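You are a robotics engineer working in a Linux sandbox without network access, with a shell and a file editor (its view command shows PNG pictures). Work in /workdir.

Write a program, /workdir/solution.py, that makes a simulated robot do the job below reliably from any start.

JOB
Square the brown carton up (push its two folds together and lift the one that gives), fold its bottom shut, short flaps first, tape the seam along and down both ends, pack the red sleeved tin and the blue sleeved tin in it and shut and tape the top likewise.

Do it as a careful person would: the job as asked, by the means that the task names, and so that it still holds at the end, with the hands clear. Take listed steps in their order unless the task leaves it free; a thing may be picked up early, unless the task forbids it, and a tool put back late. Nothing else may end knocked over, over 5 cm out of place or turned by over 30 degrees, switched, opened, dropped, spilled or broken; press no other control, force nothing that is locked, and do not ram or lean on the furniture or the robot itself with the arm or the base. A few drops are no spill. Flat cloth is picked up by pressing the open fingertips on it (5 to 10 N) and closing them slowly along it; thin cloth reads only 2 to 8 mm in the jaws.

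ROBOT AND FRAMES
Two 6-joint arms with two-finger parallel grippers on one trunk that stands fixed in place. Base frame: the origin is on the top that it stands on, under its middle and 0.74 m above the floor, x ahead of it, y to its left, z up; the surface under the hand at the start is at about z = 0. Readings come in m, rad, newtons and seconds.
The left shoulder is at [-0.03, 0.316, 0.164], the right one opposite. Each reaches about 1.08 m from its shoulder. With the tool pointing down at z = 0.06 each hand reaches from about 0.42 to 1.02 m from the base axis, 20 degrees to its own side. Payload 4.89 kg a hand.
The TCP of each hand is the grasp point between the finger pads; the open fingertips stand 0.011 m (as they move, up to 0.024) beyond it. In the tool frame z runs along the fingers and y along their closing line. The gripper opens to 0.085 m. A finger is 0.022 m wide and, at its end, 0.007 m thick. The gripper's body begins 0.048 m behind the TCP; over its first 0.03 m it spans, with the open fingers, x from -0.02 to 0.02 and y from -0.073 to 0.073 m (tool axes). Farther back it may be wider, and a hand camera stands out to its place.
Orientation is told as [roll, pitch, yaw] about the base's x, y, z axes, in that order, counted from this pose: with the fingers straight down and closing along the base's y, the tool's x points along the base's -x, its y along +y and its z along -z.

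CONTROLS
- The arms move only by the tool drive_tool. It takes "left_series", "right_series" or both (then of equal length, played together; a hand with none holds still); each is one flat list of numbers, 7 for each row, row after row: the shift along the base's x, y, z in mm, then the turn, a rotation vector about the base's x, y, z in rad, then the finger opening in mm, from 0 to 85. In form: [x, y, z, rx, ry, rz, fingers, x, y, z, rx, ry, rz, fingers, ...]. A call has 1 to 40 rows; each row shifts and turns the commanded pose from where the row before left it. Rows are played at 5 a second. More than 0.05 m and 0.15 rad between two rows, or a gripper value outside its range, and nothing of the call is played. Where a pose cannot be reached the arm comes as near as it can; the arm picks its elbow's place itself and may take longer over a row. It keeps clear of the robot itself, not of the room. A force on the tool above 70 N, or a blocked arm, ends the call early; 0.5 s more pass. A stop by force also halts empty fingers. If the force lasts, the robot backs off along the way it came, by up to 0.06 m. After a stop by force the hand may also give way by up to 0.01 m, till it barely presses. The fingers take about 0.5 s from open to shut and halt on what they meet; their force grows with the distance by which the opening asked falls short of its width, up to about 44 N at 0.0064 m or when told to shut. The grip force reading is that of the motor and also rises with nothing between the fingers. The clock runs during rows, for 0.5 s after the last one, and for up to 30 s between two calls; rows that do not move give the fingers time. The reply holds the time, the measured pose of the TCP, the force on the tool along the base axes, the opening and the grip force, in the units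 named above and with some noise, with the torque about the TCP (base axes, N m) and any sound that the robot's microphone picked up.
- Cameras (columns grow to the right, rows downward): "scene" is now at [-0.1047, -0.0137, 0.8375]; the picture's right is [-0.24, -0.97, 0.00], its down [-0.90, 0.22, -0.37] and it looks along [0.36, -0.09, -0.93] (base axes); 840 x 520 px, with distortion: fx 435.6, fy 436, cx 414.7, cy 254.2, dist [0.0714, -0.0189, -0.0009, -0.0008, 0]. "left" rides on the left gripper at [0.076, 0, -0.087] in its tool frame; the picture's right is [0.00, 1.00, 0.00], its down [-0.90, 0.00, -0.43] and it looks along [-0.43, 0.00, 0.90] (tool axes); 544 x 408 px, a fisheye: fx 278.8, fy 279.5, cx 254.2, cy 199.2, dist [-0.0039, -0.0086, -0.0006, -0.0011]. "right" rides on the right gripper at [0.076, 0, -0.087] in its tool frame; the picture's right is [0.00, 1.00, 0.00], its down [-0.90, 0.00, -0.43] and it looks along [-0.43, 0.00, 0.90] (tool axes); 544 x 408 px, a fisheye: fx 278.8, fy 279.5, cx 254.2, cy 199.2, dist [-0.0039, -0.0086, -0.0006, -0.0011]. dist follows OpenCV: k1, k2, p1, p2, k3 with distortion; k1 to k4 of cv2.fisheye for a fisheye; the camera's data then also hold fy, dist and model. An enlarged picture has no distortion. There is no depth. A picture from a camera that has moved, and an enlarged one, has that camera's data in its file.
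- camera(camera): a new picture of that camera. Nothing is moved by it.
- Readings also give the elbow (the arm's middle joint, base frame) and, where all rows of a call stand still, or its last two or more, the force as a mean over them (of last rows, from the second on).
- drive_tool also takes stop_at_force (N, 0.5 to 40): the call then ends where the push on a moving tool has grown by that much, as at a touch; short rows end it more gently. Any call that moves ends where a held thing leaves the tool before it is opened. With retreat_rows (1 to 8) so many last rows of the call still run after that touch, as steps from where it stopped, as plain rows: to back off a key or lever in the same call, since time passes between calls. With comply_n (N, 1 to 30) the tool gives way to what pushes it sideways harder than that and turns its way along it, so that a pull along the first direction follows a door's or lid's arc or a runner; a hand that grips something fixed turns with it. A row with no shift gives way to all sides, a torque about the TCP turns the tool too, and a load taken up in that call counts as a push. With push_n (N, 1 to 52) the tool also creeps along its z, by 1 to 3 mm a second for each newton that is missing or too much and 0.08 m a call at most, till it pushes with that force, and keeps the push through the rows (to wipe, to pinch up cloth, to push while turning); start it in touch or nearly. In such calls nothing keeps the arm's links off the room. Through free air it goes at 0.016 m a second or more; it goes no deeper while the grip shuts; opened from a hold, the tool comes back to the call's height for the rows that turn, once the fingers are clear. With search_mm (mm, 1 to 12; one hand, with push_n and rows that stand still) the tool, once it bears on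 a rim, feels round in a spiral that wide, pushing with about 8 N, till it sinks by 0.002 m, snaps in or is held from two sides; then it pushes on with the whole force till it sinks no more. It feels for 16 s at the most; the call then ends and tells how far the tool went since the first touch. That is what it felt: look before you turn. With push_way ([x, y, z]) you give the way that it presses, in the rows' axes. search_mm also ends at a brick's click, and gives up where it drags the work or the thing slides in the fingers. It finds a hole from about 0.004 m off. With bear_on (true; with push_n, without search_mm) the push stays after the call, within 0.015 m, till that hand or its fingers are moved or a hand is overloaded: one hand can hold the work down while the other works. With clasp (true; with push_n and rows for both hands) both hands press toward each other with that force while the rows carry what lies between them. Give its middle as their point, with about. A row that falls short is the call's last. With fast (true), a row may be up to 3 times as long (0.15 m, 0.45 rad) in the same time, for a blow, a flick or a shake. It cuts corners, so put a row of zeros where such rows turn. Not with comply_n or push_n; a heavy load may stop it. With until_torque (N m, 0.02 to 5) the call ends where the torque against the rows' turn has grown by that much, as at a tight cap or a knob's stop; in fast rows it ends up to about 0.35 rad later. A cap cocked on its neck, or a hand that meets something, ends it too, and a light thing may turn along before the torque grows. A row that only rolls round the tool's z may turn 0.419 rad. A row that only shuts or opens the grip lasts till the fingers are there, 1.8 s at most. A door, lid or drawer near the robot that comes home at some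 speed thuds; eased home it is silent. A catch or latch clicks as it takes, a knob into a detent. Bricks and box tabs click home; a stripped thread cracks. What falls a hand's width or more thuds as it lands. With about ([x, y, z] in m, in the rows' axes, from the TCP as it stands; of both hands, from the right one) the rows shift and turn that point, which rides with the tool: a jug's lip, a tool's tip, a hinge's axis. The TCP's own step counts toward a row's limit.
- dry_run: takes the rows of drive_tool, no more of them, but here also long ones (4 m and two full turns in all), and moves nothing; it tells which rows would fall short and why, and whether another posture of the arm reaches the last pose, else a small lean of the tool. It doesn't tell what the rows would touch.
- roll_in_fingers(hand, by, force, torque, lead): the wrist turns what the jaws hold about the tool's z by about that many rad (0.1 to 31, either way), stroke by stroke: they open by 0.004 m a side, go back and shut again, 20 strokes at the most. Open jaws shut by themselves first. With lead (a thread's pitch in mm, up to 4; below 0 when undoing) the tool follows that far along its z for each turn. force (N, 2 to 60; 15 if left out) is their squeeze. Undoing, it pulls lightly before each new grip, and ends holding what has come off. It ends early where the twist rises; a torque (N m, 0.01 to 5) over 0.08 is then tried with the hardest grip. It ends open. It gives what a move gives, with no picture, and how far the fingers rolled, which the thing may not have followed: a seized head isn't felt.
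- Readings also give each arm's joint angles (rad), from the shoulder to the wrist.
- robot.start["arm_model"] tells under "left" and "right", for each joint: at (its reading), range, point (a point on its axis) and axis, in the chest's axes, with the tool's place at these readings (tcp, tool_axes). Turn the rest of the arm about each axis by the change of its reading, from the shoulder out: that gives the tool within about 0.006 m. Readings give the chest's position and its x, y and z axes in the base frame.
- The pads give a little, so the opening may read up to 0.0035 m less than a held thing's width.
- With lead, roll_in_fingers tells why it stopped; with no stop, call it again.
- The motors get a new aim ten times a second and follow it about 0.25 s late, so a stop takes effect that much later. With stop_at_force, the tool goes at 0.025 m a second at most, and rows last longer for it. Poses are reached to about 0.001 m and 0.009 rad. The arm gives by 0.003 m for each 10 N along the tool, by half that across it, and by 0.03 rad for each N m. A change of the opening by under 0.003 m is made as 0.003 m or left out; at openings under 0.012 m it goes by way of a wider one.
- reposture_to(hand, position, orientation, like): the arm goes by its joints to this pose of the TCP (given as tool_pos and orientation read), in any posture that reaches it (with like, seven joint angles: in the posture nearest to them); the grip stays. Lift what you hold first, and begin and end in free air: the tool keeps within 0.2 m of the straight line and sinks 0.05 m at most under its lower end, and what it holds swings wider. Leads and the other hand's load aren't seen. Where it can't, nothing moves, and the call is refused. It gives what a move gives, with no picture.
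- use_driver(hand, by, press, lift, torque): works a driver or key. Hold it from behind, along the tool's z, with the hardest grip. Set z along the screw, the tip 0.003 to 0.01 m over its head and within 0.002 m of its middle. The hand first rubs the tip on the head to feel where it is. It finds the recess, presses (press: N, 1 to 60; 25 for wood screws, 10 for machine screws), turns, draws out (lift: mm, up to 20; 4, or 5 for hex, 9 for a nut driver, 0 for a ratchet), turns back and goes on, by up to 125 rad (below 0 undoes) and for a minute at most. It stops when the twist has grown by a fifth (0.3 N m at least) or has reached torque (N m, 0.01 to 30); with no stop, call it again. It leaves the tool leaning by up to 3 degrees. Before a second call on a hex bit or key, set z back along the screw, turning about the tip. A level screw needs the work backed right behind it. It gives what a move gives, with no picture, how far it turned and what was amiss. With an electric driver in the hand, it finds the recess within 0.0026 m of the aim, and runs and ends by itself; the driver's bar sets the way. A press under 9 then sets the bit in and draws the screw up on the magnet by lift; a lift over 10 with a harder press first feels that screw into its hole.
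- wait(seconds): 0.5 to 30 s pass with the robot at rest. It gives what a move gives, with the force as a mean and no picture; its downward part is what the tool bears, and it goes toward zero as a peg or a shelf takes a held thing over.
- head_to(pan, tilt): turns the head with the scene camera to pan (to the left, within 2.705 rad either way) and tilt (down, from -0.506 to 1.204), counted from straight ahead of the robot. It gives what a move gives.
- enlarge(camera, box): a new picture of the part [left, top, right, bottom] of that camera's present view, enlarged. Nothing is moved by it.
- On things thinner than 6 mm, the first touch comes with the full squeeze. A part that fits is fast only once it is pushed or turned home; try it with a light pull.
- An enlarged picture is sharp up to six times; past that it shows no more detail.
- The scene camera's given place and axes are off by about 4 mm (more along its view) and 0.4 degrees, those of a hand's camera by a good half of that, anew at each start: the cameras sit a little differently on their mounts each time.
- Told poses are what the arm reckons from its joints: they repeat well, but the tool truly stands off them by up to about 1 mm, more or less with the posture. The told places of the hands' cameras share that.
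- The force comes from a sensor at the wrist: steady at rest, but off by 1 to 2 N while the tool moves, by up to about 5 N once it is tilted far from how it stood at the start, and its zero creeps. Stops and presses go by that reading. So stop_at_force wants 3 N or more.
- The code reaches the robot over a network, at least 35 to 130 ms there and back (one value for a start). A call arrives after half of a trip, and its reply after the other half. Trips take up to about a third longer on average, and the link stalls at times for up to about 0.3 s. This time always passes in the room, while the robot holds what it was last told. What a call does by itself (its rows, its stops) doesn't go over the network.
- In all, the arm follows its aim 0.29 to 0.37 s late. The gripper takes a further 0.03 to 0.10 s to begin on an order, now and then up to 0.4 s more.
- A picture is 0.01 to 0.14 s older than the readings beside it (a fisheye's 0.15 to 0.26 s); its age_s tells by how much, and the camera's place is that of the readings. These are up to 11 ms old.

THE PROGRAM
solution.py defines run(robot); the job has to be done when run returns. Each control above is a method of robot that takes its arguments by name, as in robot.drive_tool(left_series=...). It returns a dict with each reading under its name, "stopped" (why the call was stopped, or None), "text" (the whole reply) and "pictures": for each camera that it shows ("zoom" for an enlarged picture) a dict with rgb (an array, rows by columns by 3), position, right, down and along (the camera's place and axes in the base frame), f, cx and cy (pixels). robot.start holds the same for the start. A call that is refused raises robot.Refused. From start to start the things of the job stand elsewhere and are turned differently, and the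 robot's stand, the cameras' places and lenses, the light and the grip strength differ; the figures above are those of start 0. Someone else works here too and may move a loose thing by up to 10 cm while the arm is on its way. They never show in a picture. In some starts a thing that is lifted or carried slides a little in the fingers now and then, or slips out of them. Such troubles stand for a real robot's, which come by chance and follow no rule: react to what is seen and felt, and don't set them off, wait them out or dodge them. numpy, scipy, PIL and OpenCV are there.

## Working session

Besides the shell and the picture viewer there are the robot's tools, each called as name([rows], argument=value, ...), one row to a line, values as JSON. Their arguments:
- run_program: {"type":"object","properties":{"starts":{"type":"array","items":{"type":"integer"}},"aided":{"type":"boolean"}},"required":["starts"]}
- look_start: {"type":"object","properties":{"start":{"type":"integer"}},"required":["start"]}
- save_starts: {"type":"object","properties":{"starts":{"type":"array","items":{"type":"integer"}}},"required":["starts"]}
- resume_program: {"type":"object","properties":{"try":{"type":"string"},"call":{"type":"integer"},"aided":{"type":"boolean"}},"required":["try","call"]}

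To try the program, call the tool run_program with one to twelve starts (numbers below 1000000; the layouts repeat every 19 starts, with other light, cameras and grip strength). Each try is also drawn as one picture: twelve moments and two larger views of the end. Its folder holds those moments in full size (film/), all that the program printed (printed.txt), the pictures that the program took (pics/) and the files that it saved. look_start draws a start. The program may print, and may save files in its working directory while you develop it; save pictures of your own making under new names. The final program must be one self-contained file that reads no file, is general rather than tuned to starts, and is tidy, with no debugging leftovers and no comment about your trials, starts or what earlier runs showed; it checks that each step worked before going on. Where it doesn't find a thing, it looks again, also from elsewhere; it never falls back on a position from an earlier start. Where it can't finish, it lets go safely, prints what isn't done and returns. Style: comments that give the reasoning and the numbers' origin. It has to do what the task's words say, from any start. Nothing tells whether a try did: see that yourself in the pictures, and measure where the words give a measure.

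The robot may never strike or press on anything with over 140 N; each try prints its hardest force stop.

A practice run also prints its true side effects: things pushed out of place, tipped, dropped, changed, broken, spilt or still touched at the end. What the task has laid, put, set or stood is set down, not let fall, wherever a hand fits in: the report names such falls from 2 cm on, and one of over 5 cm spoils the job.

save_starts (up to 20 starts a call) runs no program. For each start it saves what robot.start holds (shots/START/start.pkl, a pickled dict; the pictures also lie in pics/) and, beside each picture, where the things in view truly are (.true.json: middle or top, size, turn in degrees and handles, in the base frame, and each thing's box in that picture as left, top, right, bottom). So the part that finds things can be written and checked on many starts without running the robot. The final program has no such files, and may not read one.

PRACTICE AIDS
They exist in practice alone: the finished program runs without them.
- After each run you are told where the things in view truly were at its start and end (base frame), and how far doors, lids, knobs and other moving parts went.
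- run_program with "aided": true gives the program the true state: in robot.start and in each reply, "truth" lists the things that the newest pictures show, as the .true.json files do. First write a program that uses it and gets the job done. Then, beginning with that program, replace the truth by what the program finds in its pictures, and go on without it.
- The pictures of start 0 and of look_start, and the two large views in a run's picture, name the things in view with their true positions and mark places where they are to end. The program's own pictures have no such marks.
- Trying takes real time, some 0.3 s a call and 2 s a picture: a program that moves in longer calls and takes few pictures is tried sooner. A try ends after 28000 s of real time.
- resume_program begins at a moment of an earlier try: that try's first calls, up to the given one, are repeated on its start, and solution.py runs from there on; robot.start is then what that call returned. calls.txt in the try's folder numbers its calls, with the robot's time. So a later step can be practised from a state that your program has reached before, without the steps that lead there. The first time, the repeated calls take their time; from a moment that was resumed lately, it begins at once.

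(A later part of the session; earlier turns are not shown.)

View /workdir/v/a.png

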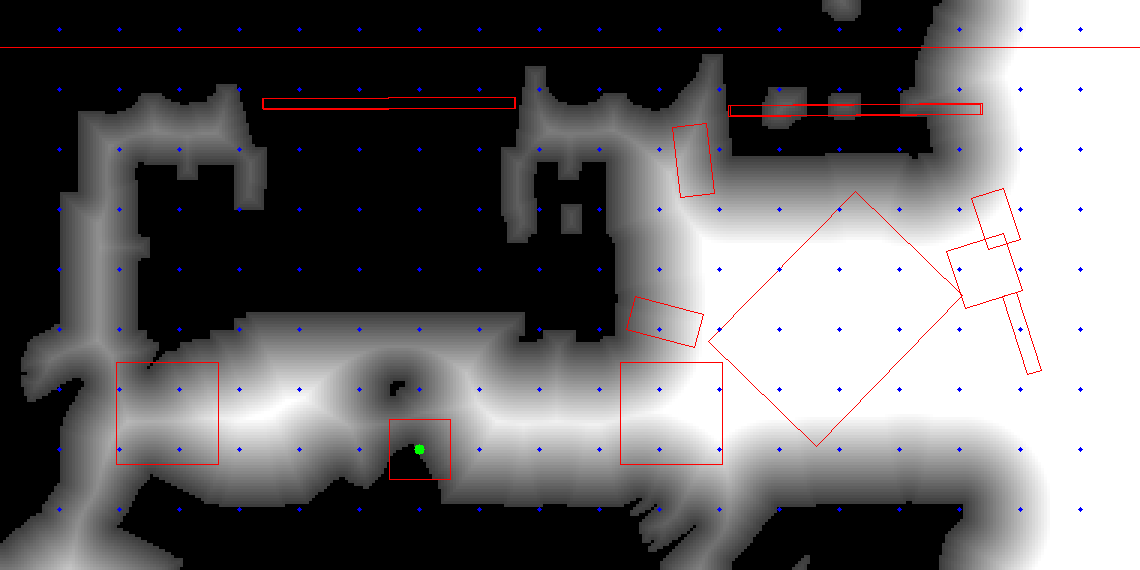

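```bash
cd /workdir; cat > /tmp/e085.py <<'EOF'
exec(open('/tmp/ed1.py').read())
f='e_job.py'
sub(f,'''        moves += self.rolling(box, Y, 0, turned.frame) if self.swivel else []
''','''        moves += [self.steering(box.but(folded=(65, 65, 52, 52)), turned.ground())] if self.swivel else []
''')
EOF
python /tmp/e085.py; grep -n "class Box" -A75 src/c_things.py; cat > /tmp/m2c.py <<'EOF'
exec(open('/tmp/m2.py').read())
from itertools import product
job=make(); plan=job.plan; cell=job.cell; Y=S.Y
with plan.supposing(without=['carton',*S.TINS]):
  S.print=lambda *a: None
  site,moves=plan.folding_site(job.places['gun']); print('SITE',P(site),[round(m.room*1000) for m in moves])
  depth[0]=5
  def room(f):
    try:
        r=f(); r=r if isinstance(r,(list,tuple)) else [r]
        return round(1000*r[0].room),r
    except S.Trouble as e: return -1,None
  for x,y,yaw,sense in product((0.29,0.32,0.35,0.38),(-0.42,-0.45,-0.48,-0.52,-0.56,-0.6,-0.64),(25,5,-10,-25,-40,-60),(1,-1)):
    place=S.on_table(x,y,yaw)
    if plan.floor_room([place],S.footprint(-0.12,0.12,S.OUTER[1]))[0]<0.005: continue
    a,first=room(lambda: plan.rolling(S.upside_down(place,(-1,)),Y,sense,place))
    if a<0: continue
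    b,second=room(lambda: plan.rolling(S.Box(first[0].way,(-1,)),Y,sense,place))
    if b<0: continue
    c,_=room(lambda: plan.rolling(S.upside_down(plan.for_taping(site),(-1,)),Y,0,place))
    d,_=room(lambda: plan.steering(S.Box(second[0].way,(-1,)),site))
    print(x,y,yaw,sense,a,b,c,d,'floor',round(1000*plan.floor_room([place],S.footprint(-0.14,0.14,S.OUTER[1]))[0]),flush=True)
EOF
time OMP_NUM_THREADS=1 python /tmp/m2c.py 2>&1 | grep -v "^to tape" | cut -c1-200 | head -70
```

```text
63:class Box:
64-    """The opened carton. Its frame is at the middle of its walls, x along the seams, z to its top."""
65-
66-    def __init__(self, frame, shut=(), folded=(0, 0, 0, 0), angle=90):
67-        self.shut = shut       # the ends that are taped: -1 the bottom, 1 the top
68-        self.folded = folded   # how far each upper flap is folded in
69-        self.angle = angle     # between its walls
70-        self.low, self.high = (end * (OUTER + Z * (0 if end in shut else FLAP - CARD)) for end in (-1, 1))
71-        self.frame = raised(frame, -self.lowest(frame))
72-        self.upper_end = round(frame[2, 2])   # 0 while it lies on a wall
73-        self.flat_ends = shut + (self.upper_end,) * (min(folded[2:]) > 80)   # only tape keeps long flaps that far down
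74-
75-    def but(self, **changes):
76-        return Box(**{"frame": self.frame, "shut": self.shut, "folded": self.folded, "angle": self.angle, **changes})
77-
78-    def lowest(self, frame):
79-        return apply(frame, list(product(*zip(self.low, self.high))))[:, 2].min()
80-
81-    def points(self):
82-        """A grid through the box with its flaps, as balls without size in its own frame."""
83-        return np.array([[*point, 0] for point in product(*[sweep(low, high, 0.04) for low, high in zip(self.low, self.high)])])
84-
85-    def ground(self):
86-        """The frame on the table under it with x along the seam, pointing away from the robot or to its left."""
87-        x, y, yaw = table_place(self.frame)
88-        return on_table(x, y, 45 + wrapped(yaw - 45, 180))
89-
90-    def top(self):
91-        """Height of the upper long flaps' outside once they are shut."""
92-        return self.frame[2, 3] + OUTER[2]
93-
94-    def long_flap(self, side):
95-        """For the upper long flap on one side of the ground frame: its crease's pose, y outward, and its angle."""
96-        crease = self.ground() @ on_table(0, 0, 90 - 90 * side) @ pose([0, INNER[1], self.top() - CARD])
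97-        return crease, self.folded[2 if crease[:3, 1] @ self.frame[:3, 1] > 0 else 3]
98-
99-    def solid(self):
100-        return [(self.frame @ pose((self.low + self.high) / 2), (self.high - self.low) / 2)]
101-
102-    def walls(self):
103-        """Blocks for the box standing open at the top, with all its upper flaps up."""
104-        height = (self.top() - CARD + FLAP) / 2
105-        return [(self.ground() @ pose(side * axis * (OUTER - CARD / 2) + Z * height),
106-                 OUTER * (X + Y - axis) + axis * CARD / 2 + Z * height) for axis in (X, Y) for side in (1, -1)]
107-
108-    def body(self, *extras):
109-        """Blocks for the standing box up to its shut upper flaps, and more given in its ground frame."""
110-        parts = [(Z * self.top() / 2, OUTER * (X + Y) + Z * self.top() / 2), *extras]
111-        return [(self.ground() @ pose(middle), np.array(half)) for middle, half in parts]
112-
113-    def roofed(self):
114-        """Blocks for the standing box with its upper long flaps sprung back half way."""
115-        slope = pose(0 * Z, turn(X, 52)) @ pose([0, CARD / 2, FLAP / 2])
116-        return self.body() + [(self.long_flap(side)[0] @ slope, np.array([INNER[0], CARD, FLAP / 2])) for side in (1, -1)]
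117-
118-    def blocks(self):
119-        return self.roofed() if min(self.folded[2:]) > 40 else self.solid()
120-
121-    def plates(self):
122-        """The walls, flaps and taped ends, each as a corner and the two sides from there; and the edges that show."""
123-        half = INNER + CARD / 2
124-        slant = 2 * half[1] * (X * cos(self.angle) - Y * sin(self.angle))   # the wall at +y stays where it is
125-        behind, ahead = half * (Y - X), half * (Y + X)
126-        feet = (ahead + slant, ahead), (behind, behind + slant), (ahead, behind), (behind + slant, ahead + slant)
127-        plates = [(a - half * Z, b - a, 2 * half * Z) for a, b in feet]
128-        edges = [(a - half * Z, a + half * Z) for a, _ in feet]
129-        for end in (1, -1):
130-            if end in self.flat_ends:
131-                plates.append((behind + end * half * Z, ahead - behind, slant))
132-                edges += [(a + end * half * Z, b + end * half * Z) for a, b in feet]
133-                continue
134-            for (a, b), side, angle in zip(feet, FLAP_SIDES, self.folded if end == self.upper_end else (0, 0, 0, 0)):
135-                hinge = end * Z * (INNER[2] - CARD * abs(side[0]))   # the short flaps' creases lie lower
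136-                a, b, flap = a + hinge, b + hinge, FLAP * (end * Z * cos(angle) - side * sin(angle))
137-                plates.append((a, b - a, flap))
138-                edges += [(a + flap, b + flap), (a, a + flap), (b, b + flap)] + [(a, b)] * int(angle > 25)
SITE [0.37, -0.472, 65.0] [24, 9, 28, 26, 26, 13, 13, 25, 11, 18, 24, 6, 28, 24, 24, 6, 6, 23, 25, 20, 12, 12, 20]
0.29 -0.64 -40 1 14 15 -1 11 floor 40
0.29 -0.64 -60 1 20 12 -1 20 floor 49
0.32 -0.56 -10 1 5 1 -1 15 floor 20
0.32 -0.6 -10 1 4 4 -1 15 floor 18
0.32 -0.6 -25 1 10 10 -1 20 floor 10
0.32 -0.6 -40 1 23 15 -1 15 floor 10
0.32 -0.64 -10 1 3 3 -1 15 floor 19
0.32 -0.64 -25 1 0 8 -1 13 floor 10
0.32 -0.64 -40 1 23 15 -1 5 floor 10
0.32 -0.64 -40 -1 23 3 -1 5 floor 10
0.32 -0.64 -60 1 13 12 -1 20 floor 32
0.32 -0.64 -60 -1 12 5 -1 20 floor 32
0.35 -0.52 -10 1 10 3 -1 3 floor 0
0.35 -0.52 -25 1 9 0 -1 5 floor -8
0.35 -0.56 -10 1 7 0 -1 -1 floor -5
0.35 -0.6 -10 1 2 0 -1 -1 floor -9
0.35 -0.64 -10 1 3 0 -1 -1 floor -9
0.35 -0.64 -60 1 2 5 -1 20 floor 4
0.35 -0.64 -60 -1 2 5 -1 20 floor 4
0.38 -0.42 5 1 20 5 14 10 floor 20
0.38 -0.45 -25 1 10 0 -1 10 floor -5
real	0m54.614s
user	0m53.543s
sys	0m0.388s
```

```bash
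cd /workdir; cat > /tmp/m2d.py <<'EOF'
exec(open('/tmp/m2c.py').read().replace("product((0.29,0.32,0.35,0.38),(-0.42,-0.45,-0.48,-0.52,-0.56,-0.6,-0.64),(25,5,-10,-25,-40,-60),(1,-1))","product((0.35,0.365,0.38,0.395,0.41,0.43),(-0.40,-0.415,-0.43,-0.445),(15,5,-5,-15),(1,-1))").replace("site,moves=plan.folding_site(job.places['gun']); print('SITE',P(site),[round(m.room*1000) for m in moves])","site=S.on_table(0.37,-0.472,65)"))
EOF
cat > /tmp/m2e.py <<'EOF'
exec(open('/tmp/m2.py').read())
from itertools import product
job=make(); plan=job.plan; cell=job.cell; X,Y=S.X,S.Y
flat=job.places['carton']; site=S.on_table(0.37,-0.472,65); print(P(flat))
with plan.supposing(without=['carton',*S.TINS]):
  depth[0]=5
  def room(f):
    try:
        r=f(); r=r if isinstance(r,(list,tuple)) else [r]
        return round(1000*min(m.room for m in r)),r
    except S.Trouble as e: return -1,None
  for x,y,yaw in product((0.2,0.25,0.3,0.35),(-0.46,-0.52,-0.58,-0.64),(-44,-60,-75,-90,-105,-120,-135,-30,45,75,90,105,135)):
    place=S.on_table(x,y,yaw)
    fl=plan.floor_room([place],S.CARTON_POINTS,['mounts'])[0]
    if fl<0.003: continue
    a,_=room(lambda: plan.together(*plan.squaring(place,0)))
    if a<0: continue
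    box=S.lying_box(place)
    b,rolls=room(lambda: plan.rolling(box,X,-1,box.frame))
    b2,rolls2=room(lambda: plan.rolling(box,X,-1,S.half_way(box,site)))
    d,_=room(lambda: plan.steering(S.Box((rolls2 or rolls)[0].way),site)) if rolls or rolls2 else (-1,0)
    print(x,y,yaw,'floor',round(1000*fl),'sq',a,'roll',b,b2,'steer',d,flush=True)
EOF
export OMP_NUM_THREADS=1; (python /tmp/m2d.py > /tmp/m2d.txt 2>&1 &) ; time python /tmp/m2e.py 2>&1 | cut -c1-200 | head -70; sleep 20; cat /tmp/m2d.txt
```

```text
[0.165, -0.641, -44.181]
0.35 -0.43 -5 1 10 5 4 10 floor 7
0.35 -0.445 -5 1 13 4 4 18 floor 5
0.365 -0.415 5 1 11 5 15 10 floor 15
0.365 -0.43 5 1 8 1 13 15 floor 17
0.365 -0.43 -5 -1 8 1 4 15 floor -5
0.365 -0.445 -15 1 14 0 -1 13 floor 0
0.365 -0.445 -15 -1 4 5 -1 13 floor 0
0.38 -0.415 5 1 15 5 15 10 floor 15
0.38 -0.43 5 1 15 5 15 15 floor 16
0.38 -0.445 -15 -1 10 6 -1 3 floor -8
0.395 -0.415 5 1 15 5 14 10 floor 15
0.395 -0.43 15 1 2 0 14 10 floor 18
0.395 -0.43 5 1 11 1 12 15 floor 14
0.41 -0.415 15 1 5 5 5 -1 floor 7
0.41 -0.415 5 1 15 0 14 10 floor 15
0.41 -0.415 5 -1 15 5 14 10 floor 15
0.41 -0.43 15 1 14 5 15 10 floor 16
0.41 -0.445 15 1 9 0 11 10 floor 12
0.43 -0.4 5 1 5 0 5 -1 floor 0
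0.43 -0.4 5 -1 5 5 5 -1 floor 0
0.43 -0.415 5 1 11 0 12 10 floor 0
0.43 -0.415 5 -1 20 7 12 10 floor 0
real	0m0.949s
user	0m0.855s
sys	0m0.076s
```

```bash
cd /workdir; sed -n 1,62p src/c_things.py; cat > /tmp/m2f.py <<'EOF'
exec(open('/tmp/m2.py').read())
from itertools import product
job=make(); plan=job.plan; cell=job.cell; X,Y=S.X,S.Y; L,R=cell.arms
flat=job.places['carton']; site=S.on_table(0.37,-0.472,65); print(P(flat))
with plan.supposing(without=['carton',*S.TINS]):
  for x,y in product((0.17,0.22,0.27,0.32),(-0.5,-0.56,-0.62,-0.68,-0.74)):
   o=[]
   for yaw in (-15,-44,-60,-75,-90,-105,-120,-135,-150,180,135,90,45):
    place=S.on_table(x,y,yaw)
    fl=plan.floor_room([place],S.CARTON_POINTS,['mounts'])[0]
    if fl<0.003: continue
    f,g=plan.squaring(place,0)
    with plan.supposing(carton=[(np.array(g.way),S.UPPER_WALL)]):
        r=[cell.rate(a,[m],0.05,work='carton',beside=S.NO_LOAD)[0] for a,m in((L,f),(R,g),(R,f),(L,g))]
    o.append('%d:'%yaw+'/'.join('%d'%(1000*v) if v>-0.9 else 'x' for v in r))
   print(x,y,*o)
EOF
export OMP_NUM_THREADS=1; python /tmp/m2f.py
```

```text
# ----------------------------------------------------------------------------------------- things

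# The carton: 0.2 x 0.15 x 0.1 m inside, of 4 mm card, its flaps hinged at the card's inner face.
CARD, FLAP = 0.004, 0.075
INNER = np.array([0.1, 0.075, 0.05])   # half sizes
OUTER = INNER + CARD
# Lying flat, its frame is at the middle of the wide wall that lies on the table, x towards the fold
# that gives and y towards its top. The other fold stays on the table.
FIXED_FOLD, GIVING_FOLD, FLAT_HALF_WIDTH = -0.1, 0.25, INNER[2] + FLAP
FLAT_MIDDLE = (FIXED_FOLD + GIVING_FOLD) / 2
UPPER_WALL = np.array([INNER[0] - 0.005, FLAT_HALF_WIDTH + 0.01, 2 * CARD])   # half sizes, short of the hands; a mere touch bends its flaps

# A tin's frame is on the table under its middle, x along it.
TIN = np.array([0.0585, 0.0285, 0.021])   # half sizes
TINS = "red tin", "blue tin"

# The tape gun lies on its side. Its frame is on the table under the middle of its outline, x to the
# nose, y to the roll's side.
ROLLER, ROLLER_RADIUS = np.array([0.141, -0.05, 0.029]), 0.0125
HANDLE_LINE, HANDLE_WIDTH = -0.018, 0.022
GUN_BALLS = np.array(
    [[0.141, -0.05, z, 0.0135] for z in (0.012, 0.029, 0.046)] + [[0.115, -0.035, z, 0.02] for z in (0.018, 0.04)]
    + [[0.085, -0.025, 0.029, 0.034], [-0.015, -0.025, 0.025, 0.033]]
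    + [[0.033 + 0.028 * cos(a), 0.0095 + 0.028 * sin(a), 0.029, 0.033] for a in range(0, 360, 60)]
    + [[x, HANDLE_LINE, 0.029, 0.018] for x in np.arange(-0.14, -0.03, 0.025)])
TIN_BALLS = np.array([[x, y, TIN[2], 0.024] for x in (-0.04, 0, 0.04) for y in (-0.01, 0.01)])
BALLS = {"gun": GUN_BALLS, **{name: TIN_BALLS for name in TINS}}
WIDTHS = {"gun": (0.015, 0.029), **{name: (0.035, 0.064) for name in TINS}}   # in the jaws; a fallen tin may lie on its side

# Blocks of the loose things: middle and half sizes.
BLOCKS = {"gun": [([0.033, 0.0095, 0.029], [0.05, 0.05, 0.029]), ([0.11, -0.035, 0.029], [0.045, 0.028, 0.029]),
                  ([-0.085, HANDLE_LINE, 0.027], [0.068, 0.012, 0.02])],
          "carton": [([FLAT_MIDDLE, 0, 0.006], [0.175, FLAT_HALF_WIDTH, 0.006])],
          **{name: [(TIN[2] * Z, TIN)] for name in TINS}}


def blocks_of(name, place):
    return [(place @ pose(middle), np.array(half)) for middle, half in BLOCKS[name]]


def load_of(name, grip):
    """A held thing as balls in the tool frame; `grip` is the tool's pose in the thing's frame."""
    return laid_out(inverse(grip), BALLS[name])[0]


def drooping(load):
    """The gun's balls in the tool frame, at all angles to which it may pivot between the pads when it is carried flat."""
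    nose = np.sign(load[0, 0])
    return laid_out([pose(0 * Z, turn(Y, -nose * angle)) for angle in (0, 22, 45, 68)], load).reshape(-1, 4)


def footprint(x_from, x_to, half_width, step=0.025):
    """A rectangle on the table as a grid of points (balls without size)."""
    return np.array([[x, y, 0.005, 0] for x in sweep(x_from, x_to, step) for y in sweep(-half_width, half_width, step)])


CARTON_POINTS = footprint(FIXED_FOLD, GIVING_FOLD, FLAT_HALF_WIDTH)


FLAP_SIDES = X, -X, Y, -Y   # the short flaps, then the long ones


[0.165, -0.641, -44.181]
0.17 -0.5 -15:-65/-86/x/x -44:-40/-75/x/x -60:-40/-80/x/x -75:-36/-93/x/x -90:-14/-115/-363/x -105:-8/-157/-193/x -120:18/-226/-144/x -135:19/-310/-73/x -150:19/x/-35/x 180:x/x/-43/x 135:x/x/-43/-34
0.17 -0.56 -15:x/-38/x/x -44:-60/-25/x/x -60:-40/-38/x/x -75:-36/-38/x/x -90:-14/-38/x/x -105:-8/-38/-232/x -120:19/-43/-175/x -135:19/-90/-84/x -150:x/-173/4/x 180:x/-311/-17/x 135:x/x/-29/x
0.17 -0.62 -15:x/-18/x/x -44:x/0/x/x -60:-62/-9/x/x -75:-41/-6/x/x -90:-22/-8/x/x -105:-8/-14/-305/x -120:x/-28/-163/x 180:x/-91/19/x 135:x/x/-11/x 90:x/x/-17/x 45:x/31/-37/x
0.17 -0.68 -15:x/-18/-61/x -120:x/3/-114/x 180:x/-34/19/x 135:x/x/14/x 90:x/x/-9/x 45:x/44/-27/x
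0.17 -0.74 180:x/-2/19/x 135:x/x/1/x 90:x/x/-10/x 45:x/44/7/x
0.22 -0.5 -15:-62/-29/x/x -44:-37/-38/x/x -60:-14/-38/x/x -75:-14/-38/-266/x -90:2/-43/-196/x -105:18/-63/-112/x -120:16/-144/-17/x -135:19/-232/2/x -150:16/-311/-9/x 180:x/x/-29/x
0.22 -0.56 -15:x/-29/x/x -44:-45/-24/x/x -60:-22/-11/x/x -75:-14/-13/x/x -90:2/-35/-265/x -105:19/-38/-154/x -120:19/-43/-44/x -135:8/-43/19/x -150:x/-105/19/x 180:x/-249/-12/x 135:x/x/-29/x
0.22 -0.62 -60:-41/-6/x/x -75:-19/-6/x/x -90:0/-8/-331/x -120:x/-28/-25/x -135:x/-42/19/x -150:x/-43/19/x 180:x/-62/19/x 135:x/x/1/x 90:x/-108/-9/x 45:x/44/-43/x
0.22 -0.68 -120:x/3/19/x -135:x/-10/19/x -150:x/-3/19/x 180:x/-27/19/x 135:x/x/19/x 90:x/-204/-8/x 45:x/28/-16/x
0.22 -0.74 -135:x/44/19/x -150:x/32/19/x 180:x/23/19/x 135:x/x/-5/x 90:x/-240/-9/x 45:x/26/19/x
0.27 -0.5 -75:16/-34/-199/x -90:18/-38/-92/x -105:16/-43/16/x -120:18/-43/18/x -135:19/-84/19/x -150:x/-151/15/x 180:x/x/-17/x
0.27 -0.56 -75:16/-5/-317/x -90:19/-7/-136/x -105:19/-35/-12/x -120:19/-43/19/x -135:x/-43/19/x -150:x/-43/19/x 180:x/-253/-20/x
0.27 -0.62 -75:2/-13/-334/x -90:13/-10/-188/x -120:x/-27/19/x -135:x/-22/19/x -150:x/-25/19/x 180:x/-71/-20/x 135:x/x/17/x 90:x/0/7/x
0.27 -0.68 -135:x/29/19/x -150:x/27/13/x 180:x/-15/-20/x 135:x/x/19/x 90:x/-93/1/x
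0.27 -0.74 -150:x/44/13/x 180:x/44/-19/x 135:x/x/-11/x 90:x/-146/-12/x
0.32 -0.5 -90:19/-29/19/x -105:18/-43/18/x -120:19/-41/19/x -135:19/-43/19/x -150:x/-61/19/x 180:x/x/-5/x
0.32 -0.56 -90:19/1/8/x -105:19/-22/19/x -120:11/-15/19/x -135:x/-21/19/x -150:x/-29/12/x 180:x/-294/-28/x
0.32 -0.62 -90:0/-14/-27/x -135:x/22/19/x -150:x/9/-5/x 180:x/-104/-28/x 135:x/x/10/x 90:x/13/10/x
0.32 -0.68 -150:x/44/-29/x 180:x/2/-29/x 135:x/x/11/x 90:x/23/1/x
0.32 -0.74 180:x/44/-29/x 90:x/3/-12/x
```

```bash
cd /workdir; cat >> /tmp/m2.py <<'EOF'
NAMES='base shoulder upper elbow fore w1 w2 w3 links fingers camera block'.split()
def why(cell,arm,tool,opening=0.085,load=S.NO_LOAD,other=None,k=None):
    q,ok=arm.solve(tool); balls,own=arm.body(q,opening,load); part=[NAMES[k] for k in S.BALL_PART]+['load']*len(load); o={'own':round(own*1000)} if own<0.03 else {}
    if own<0.03: o['q']=np.round(q,2).tolist()
    if not ok: o['reach']=0
    for n in ['clutter',*cell.blocks]:
        bl=[] if n=='clutter' else [(b[0][k] if b[0].ndim==3 else b[0],b[1]) for b in cell.blocks[n]]
        r=np.hypot(S.map_value(cell.clutter,balls[:,:3]),np.maximum(balls[:,2]-S.CLUTTER_HEIGHT,0))-balls[:,3] if n=='clutter' else np.min([S.block_distance(balls[:,:3],*b) for b in bl] or [1+0*balls[:,3]],0)-balls[:,3]
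        r[:S.BALL_COUNTS[0]]=1
        if n in('carton','box'): r[:len(S.BALL_PART)][(S.BALL_PART==8)|(S.BALL_PART==9)]=1
        if r.min()<0.02: o[n]=(part[r.argmin()],round(r.min()*1000))
    if other is not None:
        D=S.norm(balls[:,None,:3]-other[None,:,:3])-balls[:,None,3]-other[None,:,3]; i,k=np.unravel_index(D.argmin(),D.shape); rb=round(float(S.room_between(balls[None],other)[0])*1000)
        if rb<20: o['arms']=(part[i],NAMES[S.BALL_PART[k%len(S.BALL_PART)]],rb)
    return o
EOF
cat > /tmp/m2g.py <<'EOF'
exec(open('/tmp/m2.py').read())
from itertools import product
job=make(); plan=job.plan; cell=job.cell; X,Y=S.X,S.Y; L,R=cell.arms
site=S.on_table(0.37,-0.472,65)
with plan.supposing(without=['carton',*S.TINS]):
  for p in (0.32,-0.56,-90),(0.3,-0.6,-90),(0.33,-0.58,-100):
    f,g=plan.squaring(S.on_table(*p),0); print(p)
    with plan.supposing(carton=[(np.array(g.way),S.UPPER_WALL)]):
        for k,t in enumerate(g.poses): print('  ',k,why(cell,R,t,0.05,k=k))
  res=[]
  for x,y,yaw,slide in product(S.sweep(0.26,0.36,0.01),S.sweep(-0.64,-0.5,0.01),(-75,-80,-85,-90,-95,-100,-105),(0,0.04,-0.04,0.08)):
    place=S.on_table(x,y,yaw)
    fl=plan.floor_room([place,place@S.pose(X*slide)],S.CARTON_POINTS,['mounts']).min()
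    if fl<0.003: continue
    try: f,g=plan.together(*plan.squaring(place,slide))
    except S.Trouble: continue
    res.append((round(1000*min(f.room,g.room,fl+0.003)),round(x,3),round(y,3),yaw,slide,round(1000*f.room),round(1000*g.room),round(1000*fl)))
  for r in sorted(res)[::-1][:25]: print(*r)
EOF
export OMP_NUM_THREADS=1; python /tmp/m2g.py
```

```text
(0.32, -0.56, -90)
   0 {}
   1 {'gun': ('links', 10)}
   2 {}
   3 {}
   4 {}
   5 {}
   6 {'carton': ('shoulder', 7)}
   7 {'carton': ('shoulder', -9)}
(0.3, -0.6, -90)
   0 {'own': 20, 'q': [-1.37, 0.34, 1.85, 1.94, 1.52, -2.95], 'gun': ('fingers', 5)}
   1 {'own': 20, 'q': [-1.37, 0.42, 1.9, 2.06, 1.52, -2.95], 'gun': ('fingers', -11)}
   2 {'own': 25, 'q': [-1.35, 0.15, 1.94, 1.83, 1.51, -2.93]}
   3 {'own': 27, 'q': [-1.34, 0.09, 1.96, 1.79, 1.51, -2.92]}
   4 {'own': 28, 'q': [-1.33, 0.04, 1.98, 1.77, 1.51, -2.91]}
   5 {}
   6 {}
   7 {'carton': ('shoulder', 1)}
(0.33, -0.58, -100)
   0 {'gun': ('fingers', 19)}
   1 {'gun': ('links', -6)}
   2 {}
   3 {}
   4 {}
   5 {}
   6 {'carton': ('shoulder', -1)}
   7 {'carton': ('shoulder', -2)}
9 0.35 -0.528 -100 0.04 9 9 11
8 0.36 -0.5 -95 0.04 13 9 5
8 0.36 -0.5 -100 0.08 8 19 7
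8 0.36 -0.509 -95 0.04 12 15 5
8 0.36 -0.519 -95 0.04 11 18 5
8 0.35 -0.547 -105 0.04 9 13 5
8 0.35 -0.556 -100 0 13 8 9
7 0.36 -0.5 -105 0.08 13 7 5
7 0.36 -0.509 -100 0.04 19 7 5
7 0.36 -0.509 -105 0.08 8 14 4
7 0.36 -0.509 -105 -0.04 11 10 4
7 0.36 -0.519 -100 0.04 18 12 4
7 0.36 -0.519 -105 0 19 7 4
7 0.36 -0.528 -95 0.04 8 19 4
7 0.36 -0.537 -90 0 7 12 5
7 0.36 -0.537 -95 0 13 11 4
7 0.36 -0.537 -100 0 19 9 4
7 0.36 -0.547 -95 0 15 16 4
7 0.35 -0.537 -100 0.04 7 15 10
7 0.35 -0.537 -105 0.04 14 7 6
7 0.35 -0.556 -95 0 7 13 11
6 0.36 -0.509 -100 0.08 6 21 5
6 0.36 -0.528 -95 0 12 6 4
6 0.36 -0.528 -100 0 19 6 4
6 0.36 -0.528 -100 -0.04 14 6 4
```

```bash
cd /workdir; cat > /tmp/m2h.py <<'EOF'
exec(open('/tmp/m2.py').read())
job=make(); plan=job.plan; cell=job.cell
site=S.on_table(0.37,-0.472,65)
with plan.supposing(without=['carton',*S.TINS]):
    try: r=plan.turning_site(site); print('T',P(r[0][0]),r[0][1])
    except S.Trouble as e: print(e)
    try: r=plan.squaring_site(job.places['carton'],site,plan.squaring_sites()); print('S',P(r[0][0]),r[0][1])
    except S.Trouble as e: print(e)
EOF
export OMP_NUM_THREADS=1; python /tmp/m2h.py | grep -v "turn the box over.*no room" | cut -c1-170 | head -50
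```

```text
no room to turn the box over
to square the carton 1071 the left arm has no room to work on the carton [('together', 1114), ('choose', 502)]
to square the carton 1033 the left arm has no room to work on the carton [('together', 1114), ('choose', 502)]
to square the carton 1203 the left arm has no room to work on the carton [('together', 1114), ('choose', 502)]
to square the carton 645 the left arm has no room to work on the carton [('together', 1114), ('choose', 502)]
to square the carton 1189 the left arm has no room to work on the carton [('together', 1114), ('choose', 502)]
to square the carton 1327 the left arm has no room to work on the carton [('together', 1114), ('choose', 502)]
to square the carton 1245 the left arm has no room to work on the carton [('together', 1114), ('choose', 502)]
to square the carton 885 the left arm has no room to work on the carton [('together', 1114), ('choose', 502)]
to square the carton 915 the left arm has no room to work on the carton [('together', 1114), ('choose', 502)]
to square the carton 1404 the arms have no room to roll the box [('rolling', 1207)]
to square the carton 1207 the left arm has no room to work on the carton [('together', 1114), ('choose', 502)]
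to square the carton 865 the left arm has no room to work on the carton [('together', 1114), ('choose', 502)]
to square the carton 1341 the left arm has no room to work on the carton [('together', 1114), ('choose', 502)]
to square the carton 1333 the arms have no room to roll the box [('rolling', 1207)]
to square the carton 835 the left arm has no room to work on the carton [('together', 1114), ('choose', 502)]
to square the carton 891 the left arm has no room to work on the carton [('together', 1114), ('choose', 502)]
to square the carton 1227 the left arm has no room to work on the carton [('together', 1114), ('choose', 502)]
to square the carton 1353 the left arm has no room to work on the carton [('together', 1114), ('choose', 502)]
to square the carton 1411 the left arm has no room to work on the carton [('together', 1114), ('choose', 502)]
to square the carton 861 the left arm has no room to work on the carton [('together', 1114), ('choose', 502)]
to square the carton 1423 the left arm has no room to work on the carton [('together', 1114), ('choose', 502)]
to square the carton 1405 the left arm has no room to work on the carton [('together', 1114), ('choose', 502)]
to square the carton 1047 the left arm has no room to work on the carton [('together', 1114), ('choose', 502)]
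to square the carton 1170 the left arm has no room to work on the carton [('together', 1114), ('choose', 502)]
to square the carton 1398 the arms have no room to roll the box [('rolling', 1207)]
to square the carton 1437 the arms have no room to roll the box [('rolling', 1207)]
to square the carton 867 the left arm has no room to work on the carton [('together', 1114), ('choose', 502)]
to square the carton 811 the left arm has no room to work on the carton [('together', 1114), ('choose', 502)]
to square the carton 1431 the arms have no room to roll the box [('rolling', 1207)]
to square the carton 1315 the left arm has no room to work on the carton [('together', 1114), ('choose', 502)]
to square the carton 595 the left arm has no room to work on the carton [('together', 1114), ('choose', 502)]
to square the carton 1425 the left arm has no room to work on the carton [('together', 1114), ('choose', 502)]
to square the carton 1009 the left arm has no room to work on the carton [('together', 1114), ('choose', 502)]
to square the carton 699 the left arm has no room to work on the carton [('together', 1114), ('choose', 502)]
to square the carton 1449 the arms have no room to roll the box [('rolling', 1207)]
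to square the carton 841 the left arm has no room to work on the carton [('together', 1114), ('choose', 502)]
to square the carton 1183 the left arm has no room to work on the carton [('together', 1114), ('choose', 502)]
to square the carton 1053 the left arm has no room to work on the carton [('together', 1114), ('choose', 502)]
to square the carton 621 the left arm has no room to work on the carton [('together', 1114), ('choose', 502)]
to square the carton 675 the left arm has no room to work on the carton [('together', 1114), ('choose', 502)]
to square the carton 1209 the left arm has no room to work on the carton [('together', 1114), ('choose', 502)]
to square the carton 855 the left arm has no room to work on the carton [('together', 1114), ('choose', 502)]
to square the carton 1089 the left arm has no room to work on the carton [('together', 1114), ('choose', 502)]
to square the carton 1417 the arms have no room to roll the box [('rolling', 1207)]
to square the carton 1051 the left arm has no room to work on the carton [('together', 1114), ('choose', 502)]
to square the carton 1014 the left arm has no room to work on the carton [('together', 1114), ('choose', 502)]
to square the carton 805 the left arm has no room to work on the carton [('together', 1114), ('choose', 502)]
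to square the carton 1221 the left arm has no room to work on the carton [('together', 1114), ('choose', 502)]
to square the carton 1171 the left arm has no room to work on the carton [('together', 1114), ('choose', 502)]
```

```bash
cd /workdir; cat > /tmp/m2i.py <<'EOF'
exec(open('/tmp/m2.py').read())
from itertools import product
job=make(); plan=job.plan; cell=job.cell; X,Y=S.X,S.Y; L,R=cell.arms; depth[0]=5
site=S.on_table(0.37,-0.472,65)
cp=S.Cell.choose_pair; info=[]
def choose_pair(c,lm,lo,rm,ro,w):
    a=c.rate(L,lm,lo,work=w,beside=S.NO_LOAD).max(); b=c.rate(R,rm,ro,work=w,beside=S.NO_LOAD).max()
    try: p=cp(c,lm,lo,rm,ro,w); info.append('%d/%d/%d'%(a*1000,b*1000,p[0].room*1000)); return p
    except S.Trouble: info.append('%d/%d/-'%(a*1000,b*1000)); raise
S.Cell.choose_pair=choose_pair
def room(f):
    info.clear()
    try:
        r=f(); r=r if isinstance(r,(list,tuple)) else [r]
        return round(1000*min(m.room for m in r)),r
    except S.Trouble as e: return -1,None
if __name__=='__main__':
 with plan.supposing(without=['carton',*S.TINS]):
  for x,y,yaw in product((0.32,0.355),(-0.46,-0.5,-0.54,-0.58,-0.62),(-80,-95,-110)):
    box=S.lying_box(S.on_table(x,y,yaw))
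    if plan.floor_room([box.frame],box.points())[0]<0: continue
    o=[]
    for sense in (-1,1,0):
        r=room(lambda: plan.rolling(box,X,sense,box.frame))[0]; o.append('%d %s |'%(r,' '.join(info)))
    print(x,y,yaw,*o,flush=True)
EOF
export OMP_NUM_THREADS=1; python /tmp/m2i.py
```

```text
0.32 -0.46 -80 -1 32/9/- 44/-49/- | -1 20/11/- 44/-43/- | 15 44/22/14 44/22/17 |
0.32 -0.46 -95 -1 30/-23/- 44/-55/- | -1 32/-22/- 44/-22/- | -1 44/-3/- 44/-19/- |
0.32 -0.46 -110 -1 20/-37/- 44/-56/- | -1 33/-34/- 44/-34/- | -1 44/-7/- 44/-19/- |
0.32 -0.5 -80 -1 35/20/- 44/-1000/- | -1 18/21/- 44/-1000/- | 14 44/43/14 44/41/18 |
0.32 -0.5 -95 -1 26/0/- 44/-55/- | -1 36/7/- 44/-17/- | 15 44/14/14 44/7/7 |
0.32 -0.5 -110 -1 19/-29/- 44/-53/- | -1 32/-26/- 44/-26/- | 1 44/0/0 44/-11/- |
0.32 -0.54 -80 -1 24/32/- 44/-1000/- | -1 24/32/- 44/-1000/- | 14 44/44/13 44/44/18 |
0.32 -0.54 -95 -1 28/16/- 44/-25/- | -1 28/22/- 44/-13/- | 23 44/35/22 44/38/22 |
0.32 -0.54 -110 -1 10/-3/- 44/-39/- | -1 31/-2/- 44/-4/- | 14 44/14/14 44/6/6 |
0.32 -0.58 -80 -1 12/44/- 44/-1000/- | -1 14/44/- 44/-1000/- | 21 44/44/20 44/44/22 |
0.32 -0.58 -95 -1 32/31/- 44/-5/- | -1 22/35/- 44/-15/- | 23 44/44/23 44/44/22 |
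0.32 -0.58 -110 -1 -4/16/- 44/-26/- | 3 16/21/- 44/9/2 | 15 44/31/22 44/35/18 |
0.32 -0.62 -80 -1 1/42/- 44/-1000/- | -1 4/42/- 44/-1000/- | 23 44/44/13 44/44/22 |
0.32 -0.62 -95 -1 22/28/- 44/-7/- | -1 16/28/- 44/-16/- | 20 44/44/20 44/44/7 |
0.32 -0.62 -110 4 -40/32/- 44/5/3 | 4 3/33/- 44/9/3 | 14 44/44/14 44/44/15 |
0.355 -0.46 -95 4 20/3/3 44/-27/- | 5 32/5/5 44/-14/- | 15 44/15/15 44/17/17 |
0.355 -0.46 -110 2 5/3/2 44/-28/- | 5 21/4/4 44/2/2 | -1 44/18/17 44/21/21 |
0.355 -0.5 -95 3 20/15/2 44/-24/- | -1 36/18/- 44/-9/- | 10 44/29/22 44/33/18 |
0.355 -0.5 -110 2 5/11/2 44/-15/- | 5 20/11/4 44/9/9 | 7 44/26/22 44/29/23 |
0.355 -0.54 -95 -1 26/28/- 44/-9/- | -1 37/39/- 44/-10/- | 7 44/44/19 44/43/31 |
0.355 -0.58 -95 -1 22/34/- 44/-9/- | -1 30/34/- 44/-12/- | 4 44/44/27 44/44/27 |
0.355 -0.62 -95 -1 13/30/- 44/-9/- | -1 25/30/- 44/-14/- | -1 44/44/19 40/44/19 |
```

```bash
cd /workdir; cat > /tmp/m2j.py <<'EOF'
__name__='x'; exec(open('/tmp/m2i.py').read())
with plan.supposing(without=['carton',*S.TINS]):
  start=S.lying_box(S.on_table(0.345,-0.57,-100))
  for x,y,yaw in product((0.26,0.29,0.32),(-0.56,-0.6,-0.64,-0.68),(-120,-135,-150)):
    box=S.lying_box(S.on_table(x,y,yaw))
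    if plan.floor_room([box.frame],box.points())[0]<0: continue
    r,rolls=room(lambda: plan.rolling(box,X,-1,box.frame)); o='%d %s'%(r,' '.join(info))
    r2,_=room(lambda: plan.rolling(box,X,-1,S.half_way(box,site)))
    print(x,y,yaw,o,'half',r2,'shift',room(lambda: plan.rolling(start,X,0,box.frame))[0],'steer',room(lambda: plan.steering(S.Box(rolls[0].way),site))[0] if rolls else '',flush=True)
EOF
cat > /tmp/m2k.py <<'EOF'
__name__='x'; exec(open('/tmp/m2i.py').read())
with plan.supposing(without=['carton',*S.TINS]):
  res=[]
  for x,y,yaw,slide in product(S.sweep(0.32,0.36,0.01),S.sweep(-0.6,-0.48,0.01),(-80,-85,-90,-95,-100,-105),(0,0.04,-0.04,0.08,-0.08)):
    place=S.on_table(x,y,yaw)
    fl=plan.floor_room([place,place@S.pose(X*slide)],S.CARTON_POINTS,['mounts']).min()
    if fl<0.003: continue
    try: f,g=plan.together(*plan.squaring(place,slide))
    except S.Trouble: continue
    res.append((round(1000*min(f.room,g.room,fl+0.003)),round(x,3),round(y,3),yaw,slide,round(1000*f.room),round(1000*g.room),round(1000*fl)))
  for r in sorted(res)[::-1][:6]: print(*r)
  f,g=plan.squaring(S.on_table(0.35,-0.528,-100),0.04)
  with plan.supposing(carton=[(np.array(g.way),S.UPPER_WALL)]):
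    cell.rate(R,[g],0.05,work='carton'); 
    for k,t in enumerate(f.poses): print('L',k,why(cell,L,t,0.05,k=k,other=g.balls[min(k,5)]),'R',why(cell,R,g.poses[k],0.05,k=k))
EOF
export OMP_NUM_THREADS=1; python /tmp/m2j.py & python /tmp/m2k.py > /tmp/o.txt; wait; cat /tmp/o.txt
```

```text
0.26 -0.56 -120 -1 -4/-31/- 44/-76/- half -1 shift -1 steer 
0.26 -0.56 -135 -1 -1000/-56/- 44/-76/- half -1 shift -1 steer 
0.26 -0.6 -120 -1 -40/-1/- 44/-55/- half -1 shift -1 steer 
0.26 -0.6 -135 -1 -1000/-32/- 44/-55/- half -1 shift -1 steer 
0.26 -0.6 -150 -1 -1000/-32/- 23/-55/- half -1 shift -1 steer 
0.26 -0.64 -120 -1 -1000/17/- 44/-25/- half -1 shift -1 steer 
0.26 -0.64 -135 -1 -1000/3/- 34/-26/- half -1 shift -1 steer 
0.26 -0.64 -150 -1 -1000/2/- 28/-29/- half -1 shift -1 steer 
0.26 -0.68 -120 -1 -1000/35/- 38/8/- half -1 shift -1 steer 
0.26 -0.68 -135 2 -1000/28/- 32/3/2 half -1 shift -1 steer 20
0.26 -0.68 -150 2 -1000/28/- 2/9/2 half -1 shift -1 steer 20
0.29 -0.56 -120 -1 -4/-27/- 44/-55/- half -1 shift -1 steer 
0.29 -0.56 -135 -1 -1000/-30/- 42/-55/- half -1 shift -1 steer 
0.29 -0.6 -120 -1 -40/9/- 44/-36/- half -1 shift 9 steer 
0.29 -0.6 -135 -1 -1000/-3/- 37/-31/- half -1 shift -1 steer 
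0.29 -0.6 -150 -1 -1000/-9/- 11/-44/- half -1 shift -1 steer 
0.29 -0.64 -120 -1 -1000/28/- 44/-10/- half -1 shift -1 steer 
0.29 -0.64 -135 -1 -1000/15/- 28/-1/- half -1 shift -1 steer 
0.29 -0.64 -150 -1 -1000/16/- 17/-8/- half -1 shift -1 steer 
0.29 -0.68 -120 -1 -1000/31/- 30/21/- half -1 shift -1 steer 
0.29 -0.68 -135 22 -1000/35/- 28/29/22 half 16 shift -1 steer 20
0.29 -0.68 -150 -1 -1000/43/- -1000/30/- half -1 shift -1 steer 
0.32 -0.56 -120 -1 -40/-2/- 44/-27/- half -1 shift 5 steer 
0.32 -0.56 -135 -1 -1000/-1/- 28/-36/- half -1 shift -1 steer 
0.32 -0.56 -150 -1 -1000/-19/- 11/-75/- half -1 shift -1 steer 
0.32 -0.6 -120 -1 -1000/16/- 44/-6/- half -1 shift 3 steer 
0.32 -0.6 -135 -1 -1000/16/- 28/-5/- half -1 shift -1 steer 
0.32 -0.6 -150 -1 -1000/11/- 9/-26/- half -1 shift -1 steer 
0.32 -0.64 -120 9 -1000/31/- 44/15/14 half 9 shift 0 steer 20
0.32 -0.64 -135 8 -1000/35/- 28/25/23 half 8 shift -1 steer 20
0.32 -0.64 -150 10 -1000/30/- 11/14/10 half 12 shift -1 steer 15
0.32 -0.68 -120 10 -1000/44/- 30/22/15 half 10 shift -1 steer 20
0.32 -0.68 -135 8 -1000/43/- 18/38/18 half 8 shift -1 steer 20
0.32 -0.68 -150 -1 -1000/44/- -1000/43/- half -1 shift -1 steer 
11 0.36 -0.49 -100 0.08 11 12 8
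9 0.35 -0.56 -100 0 14 9 9
8 0.36 -0.48 -95 0.08 8 16 8
8 0.36 -0.5 -95 0.04 13 9 5
8 0.36 -0.5 -100 0.08 8 19 7
8 0.36 -0.51 -95 0.04 12 15 5
L 0 {'arms': ('links', 'shoulder', 11)} R {}
L 1 {} R {}
L 2 {} R {}
L 3 {} R {}
L 4 {'arms': ('w2', 'shoulder', 11)} R {}
L 5 {'carton': ('block', 9)} R {}
L 6 {} R {'carton': ('shoulder', -1)}
L 7 {} R {'carton': ('shoulder', 8)}
```

```bash
cd /workdir; cat > /tmp/m2j.py <<'EOF'
__name__='x'; exec(open('/tmp/m2i.py').read())
with plan.supposing(without=['carton',*S.TINS]):
  start=S.lying_box(S.on_table(0.347,-0.565,-100))
  for x,y,yaw in product(eval(sys.argv[1]),(-0.6,-0.62,-0.64,-0.66,-0.68),(-105,-110,-115,-120,-125)):
    box=S.lying_box(S.on_table(x,y,yaw))
    if plan.floor_room([box.frame],box.points())[0]<0: continue
    r,rolls=room(lambda: plan.rolling(box,X,-1,box.frame)); o='%d %s'%(r,' '.join(info))
    if r<0: continue
    r2,_=room(lambda: plan.rolling(box,X,-1,S.half_way(box,site)))
    print(x,y,yaw,o,'half',r2,'shift',room(lambda: plan.rolling(start,X,0,box.frame))[0],*info,flush=True)
EOF
export OMP_NUM_THREADS=1; python /tmp/m2j.py 0.3,0.315 & python /tmp/m2j.py 0.33,0.345 > /tmp/o.txt; wait; cat /tmp/o.txt
```

```text
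0.3 -0.64 -105 0 -4/28/- 44/0/0 half 0 shift 2 42/44/1 33/44/3
0.3 -0.64 -115 2 -1000/30/- 44/3/1 half 2 shift -1 42/44/- 44/44/-
0.3 -0.64 -125 1 -1000/28/- 44/0/0 half 1 shift -1 42/44/- 36/39/-
0.3 -0.66 -110 1 -1000/33/- 44/8/1 half 1 shift -1 32/44/- 38/44/-
0.3 -0.66 -115 4 -1000/35/- 44/16/4 half 13 shift -1 41/44/- 34/44/-
0.3 -0.66 -120 9 -1000/35/- 43/15/8 half 5 shift -1 35/44/- 27/44/-
0.3 -0.66 -125 13 -1000/29/- 31/14/13 half 14 shift -1 27/44/- 22/44/-
0.3 -0.68 -110 7 -1000/33/- 44/9/6 half 9 shift -1 26/44/- 20/44/-
0.3 -0.68 -125 12 -1000/32/- 31/30/11 half 17 shift -1 8/44/- 22/44/-
0.315 -0.62 -105 6 -4/29/- 44/6/6 half 6 shift 7 44/44/18 43/44/17
0.315 -0.62 -110 1 -40/30/- 44/2/1 half 1 shift 7 44/44/16 44/44/16
0.315 -0.62 -125 2 -1000/23/- 44/3/2 half 0 shift -1 42/44/1 44/39/-
0.315 -0.64 -105 6 -4/30/- 44/6/6 half 6 shift 7 38/44/9 39/44/10
0.315 -0.64 -110 10 -40/29/- 44/14/9 half 9 shift -1 42/44/- 44/44/-
0.315 -0.64 -115 9 -1000/35/- 44/13/9 half 9 shift -1 42/44/- 44/44/-
0.315 -0.64 -120 10 -1000/33/- 44/10/9 half 8 shift 4 42/44/3 40/44/-
0.315 -0.64 -125 13 -1000/30/- 42/15/14 half 13 shift -1 41/44/1 31/44/-
0.315 -0.66 -105 2 -40/30/- 44/6/1 half 2 shift -1 28/44/- 34/44/-
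0.315 -0.66 -110 15 -1000/31/- 44/14/14 half 15 shift -1 38/44/- 35/44/-
0.315 -0.66 -115 3 -1000/33/- 44/23/3 half 10 shift -1 37/44/- 30/44/-
0.315 -0.66 -120 14 -1000/36/- 38/27/17 half 14 shift -1 31/44/- 22/44/-
0.315 -0.66 -125 13 -1000/34/- 32/28/24 half 13 shift -1 22/44/- 22/44/-
0.315 -0.68 -105 7 -1000/30/- 44/6/6 half 7 shift -1 24/44/- 20/44/-
0.315 -0.68 -110 1 -1000/31/- 42/15/1 half 10 shift -1 22/44/- 16/44/-
0.315 -0.68 -120 12 -1000/41/- 30/23/11 half 11 shift -1 12/44/- 22/44/-
0.315 -0.68 -125 6 -1000/34/- 31/28/6 half 12 shift -1 4/44/- 22/44/-
0.33 -0.6 -105 1 4/31/- 44/4/1 half 1 shift 7 44/44/22 44/44/21
0.33 -0.62 -105 10 -4/31/- 44/12/12 half 10 shift 7 44/44/22 44/44/19
0.33 -0.62 -110 5 -40/31/- 44/13/7 half 5 shift 5 44/44/10 44/44/11
0.33 -0.62 -115 2 -1000/29/- 44/9/8 half 2 shift -1 42/44/2 44/44/-
0.33 -0.64 -105 10 -40/30/- 44/12/12 half 10 shift 4 39/44/4 44/44/5
0.33 -0.64 -110 5 -40/31/- 44/21/21 half 5 shift -1 42/44/- 44/44/-
0.33 -0.64 -115 2 -1000/30/- 44/25/15 half 2 shift -1 42/44/2 43/44/-
0.33 -0.66 -105 10 -40/30/- 44/12/12 half 10 shift -1 34/44/- 35/44/-
0.33 -0.66 -110 5 -1000/30/- 44/21/8 half 5 shift -1 37/44/- 31/44/-
0.33 -0.66 -115 2 -1000/34/- 44/30/11 half 2 shift -1 33/44/0 25/44/-
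0.33 -0.68 -105 10 -1000/30/- 44/12/9 half 10 shift -1 21/44/- 16/44/-
0.33 -0.68 -115 3 -1000/31/- 30/16/3 half 3 shift -1 14/44/- 22/44/-
```

```bash
cd /workdir; cat > /tmp/e086.py <<'EOF'
exec(open('/tmp/ed1.py').read())
f='e_job.py'
sub(f,'np.array([0.08, -0.44, 0])','np.array([0.08, SHOULDER[1], 0])')
sub(f,'''            box = lying_box(ends[k])
            with self.supposing(without=["carton"]):
                fixed, giving = self.together(*self.squaring(*candidates[k]))
                rolls = self.rolling(box, X, -1, half_way(box, folding_site))
                fixed.moved = laid_out([blend(flat, candidates[k][0], share) for share in (0.5, 1)] + [ends[k]], CARTON_POINTS)
                return [fixed, giving, *rolls, self.steering(Box(rolls[0].way), folding_site)]
''','''            with self.supposing(without=["carton"]):
                fixed, giving = self.together(*self.squaring(*candidates[k]))
                fixed.moved = laid_out([blend(flat, candidates[k][0], share) for share in (0.5, 1)] + [ends[k]], CARTON_POINTS)
                return [fixed, giving, *self.rolling_site(lying_box(ends[k]), folding_site)[1]]
''')
sub(f,'''    # ---- moves

''','''    def rolling_site(self, box, folding_site):
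        """Where the lying box is to be stood up, and the moves up to the folding site."""
        def moves_of(there):
            rolls = self.rolling(there, X, -1, half_way(there, folding_site))
            shift = [] if there is box else self.rolling(box, X, 0, there.frame)
            return [*shift, *rolls, self.steering(Box(rolls[0].way), folding_site)]

        # In front of its base, the right arm has room for the roll only farther out than for squaring.
        farther = shifted(box.frame, np.array(list(product((-0.02, -0.035), (-0.06, -0.08, -0.04), (-5, -10)))))
        return self.best([box] if self.worker is self.left else [box.but(frame=frame) for frame in farther], moves_of, "to stand the box up")

    # ---- moves

''')
sub(f,'''            self.rolling_site = lying_box(self.squaring_site @ pose(X * slide))
''','''            self.rolling_site = plan.rolling_site(lying_box(self.squaring_site @ pose(X * slide)), self.folding_site)[0]
''')
EOF
python /tmp/e086.py; export OMP_NUM_THREADS=1; time python dev/kmock.py 2
```

```text
2  FAIL tape the bottom: Trouble('it did not work in 6 tries') [('accomplish', 1925)] sim 420 cpu 382 n22 {'spread_long_flaps': 6, 'tape': 6}  W[0.37,-0.48,65.0] S[0.36,-0.52,-98.0,-0.62] T[0.39,-0.42,5.0]+1 265s ['the arms have no room to work on the box together', 'gunway23', 'no free way']  
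real	6m22.790s
user	6m21.896s
sys	0m0.640s
```

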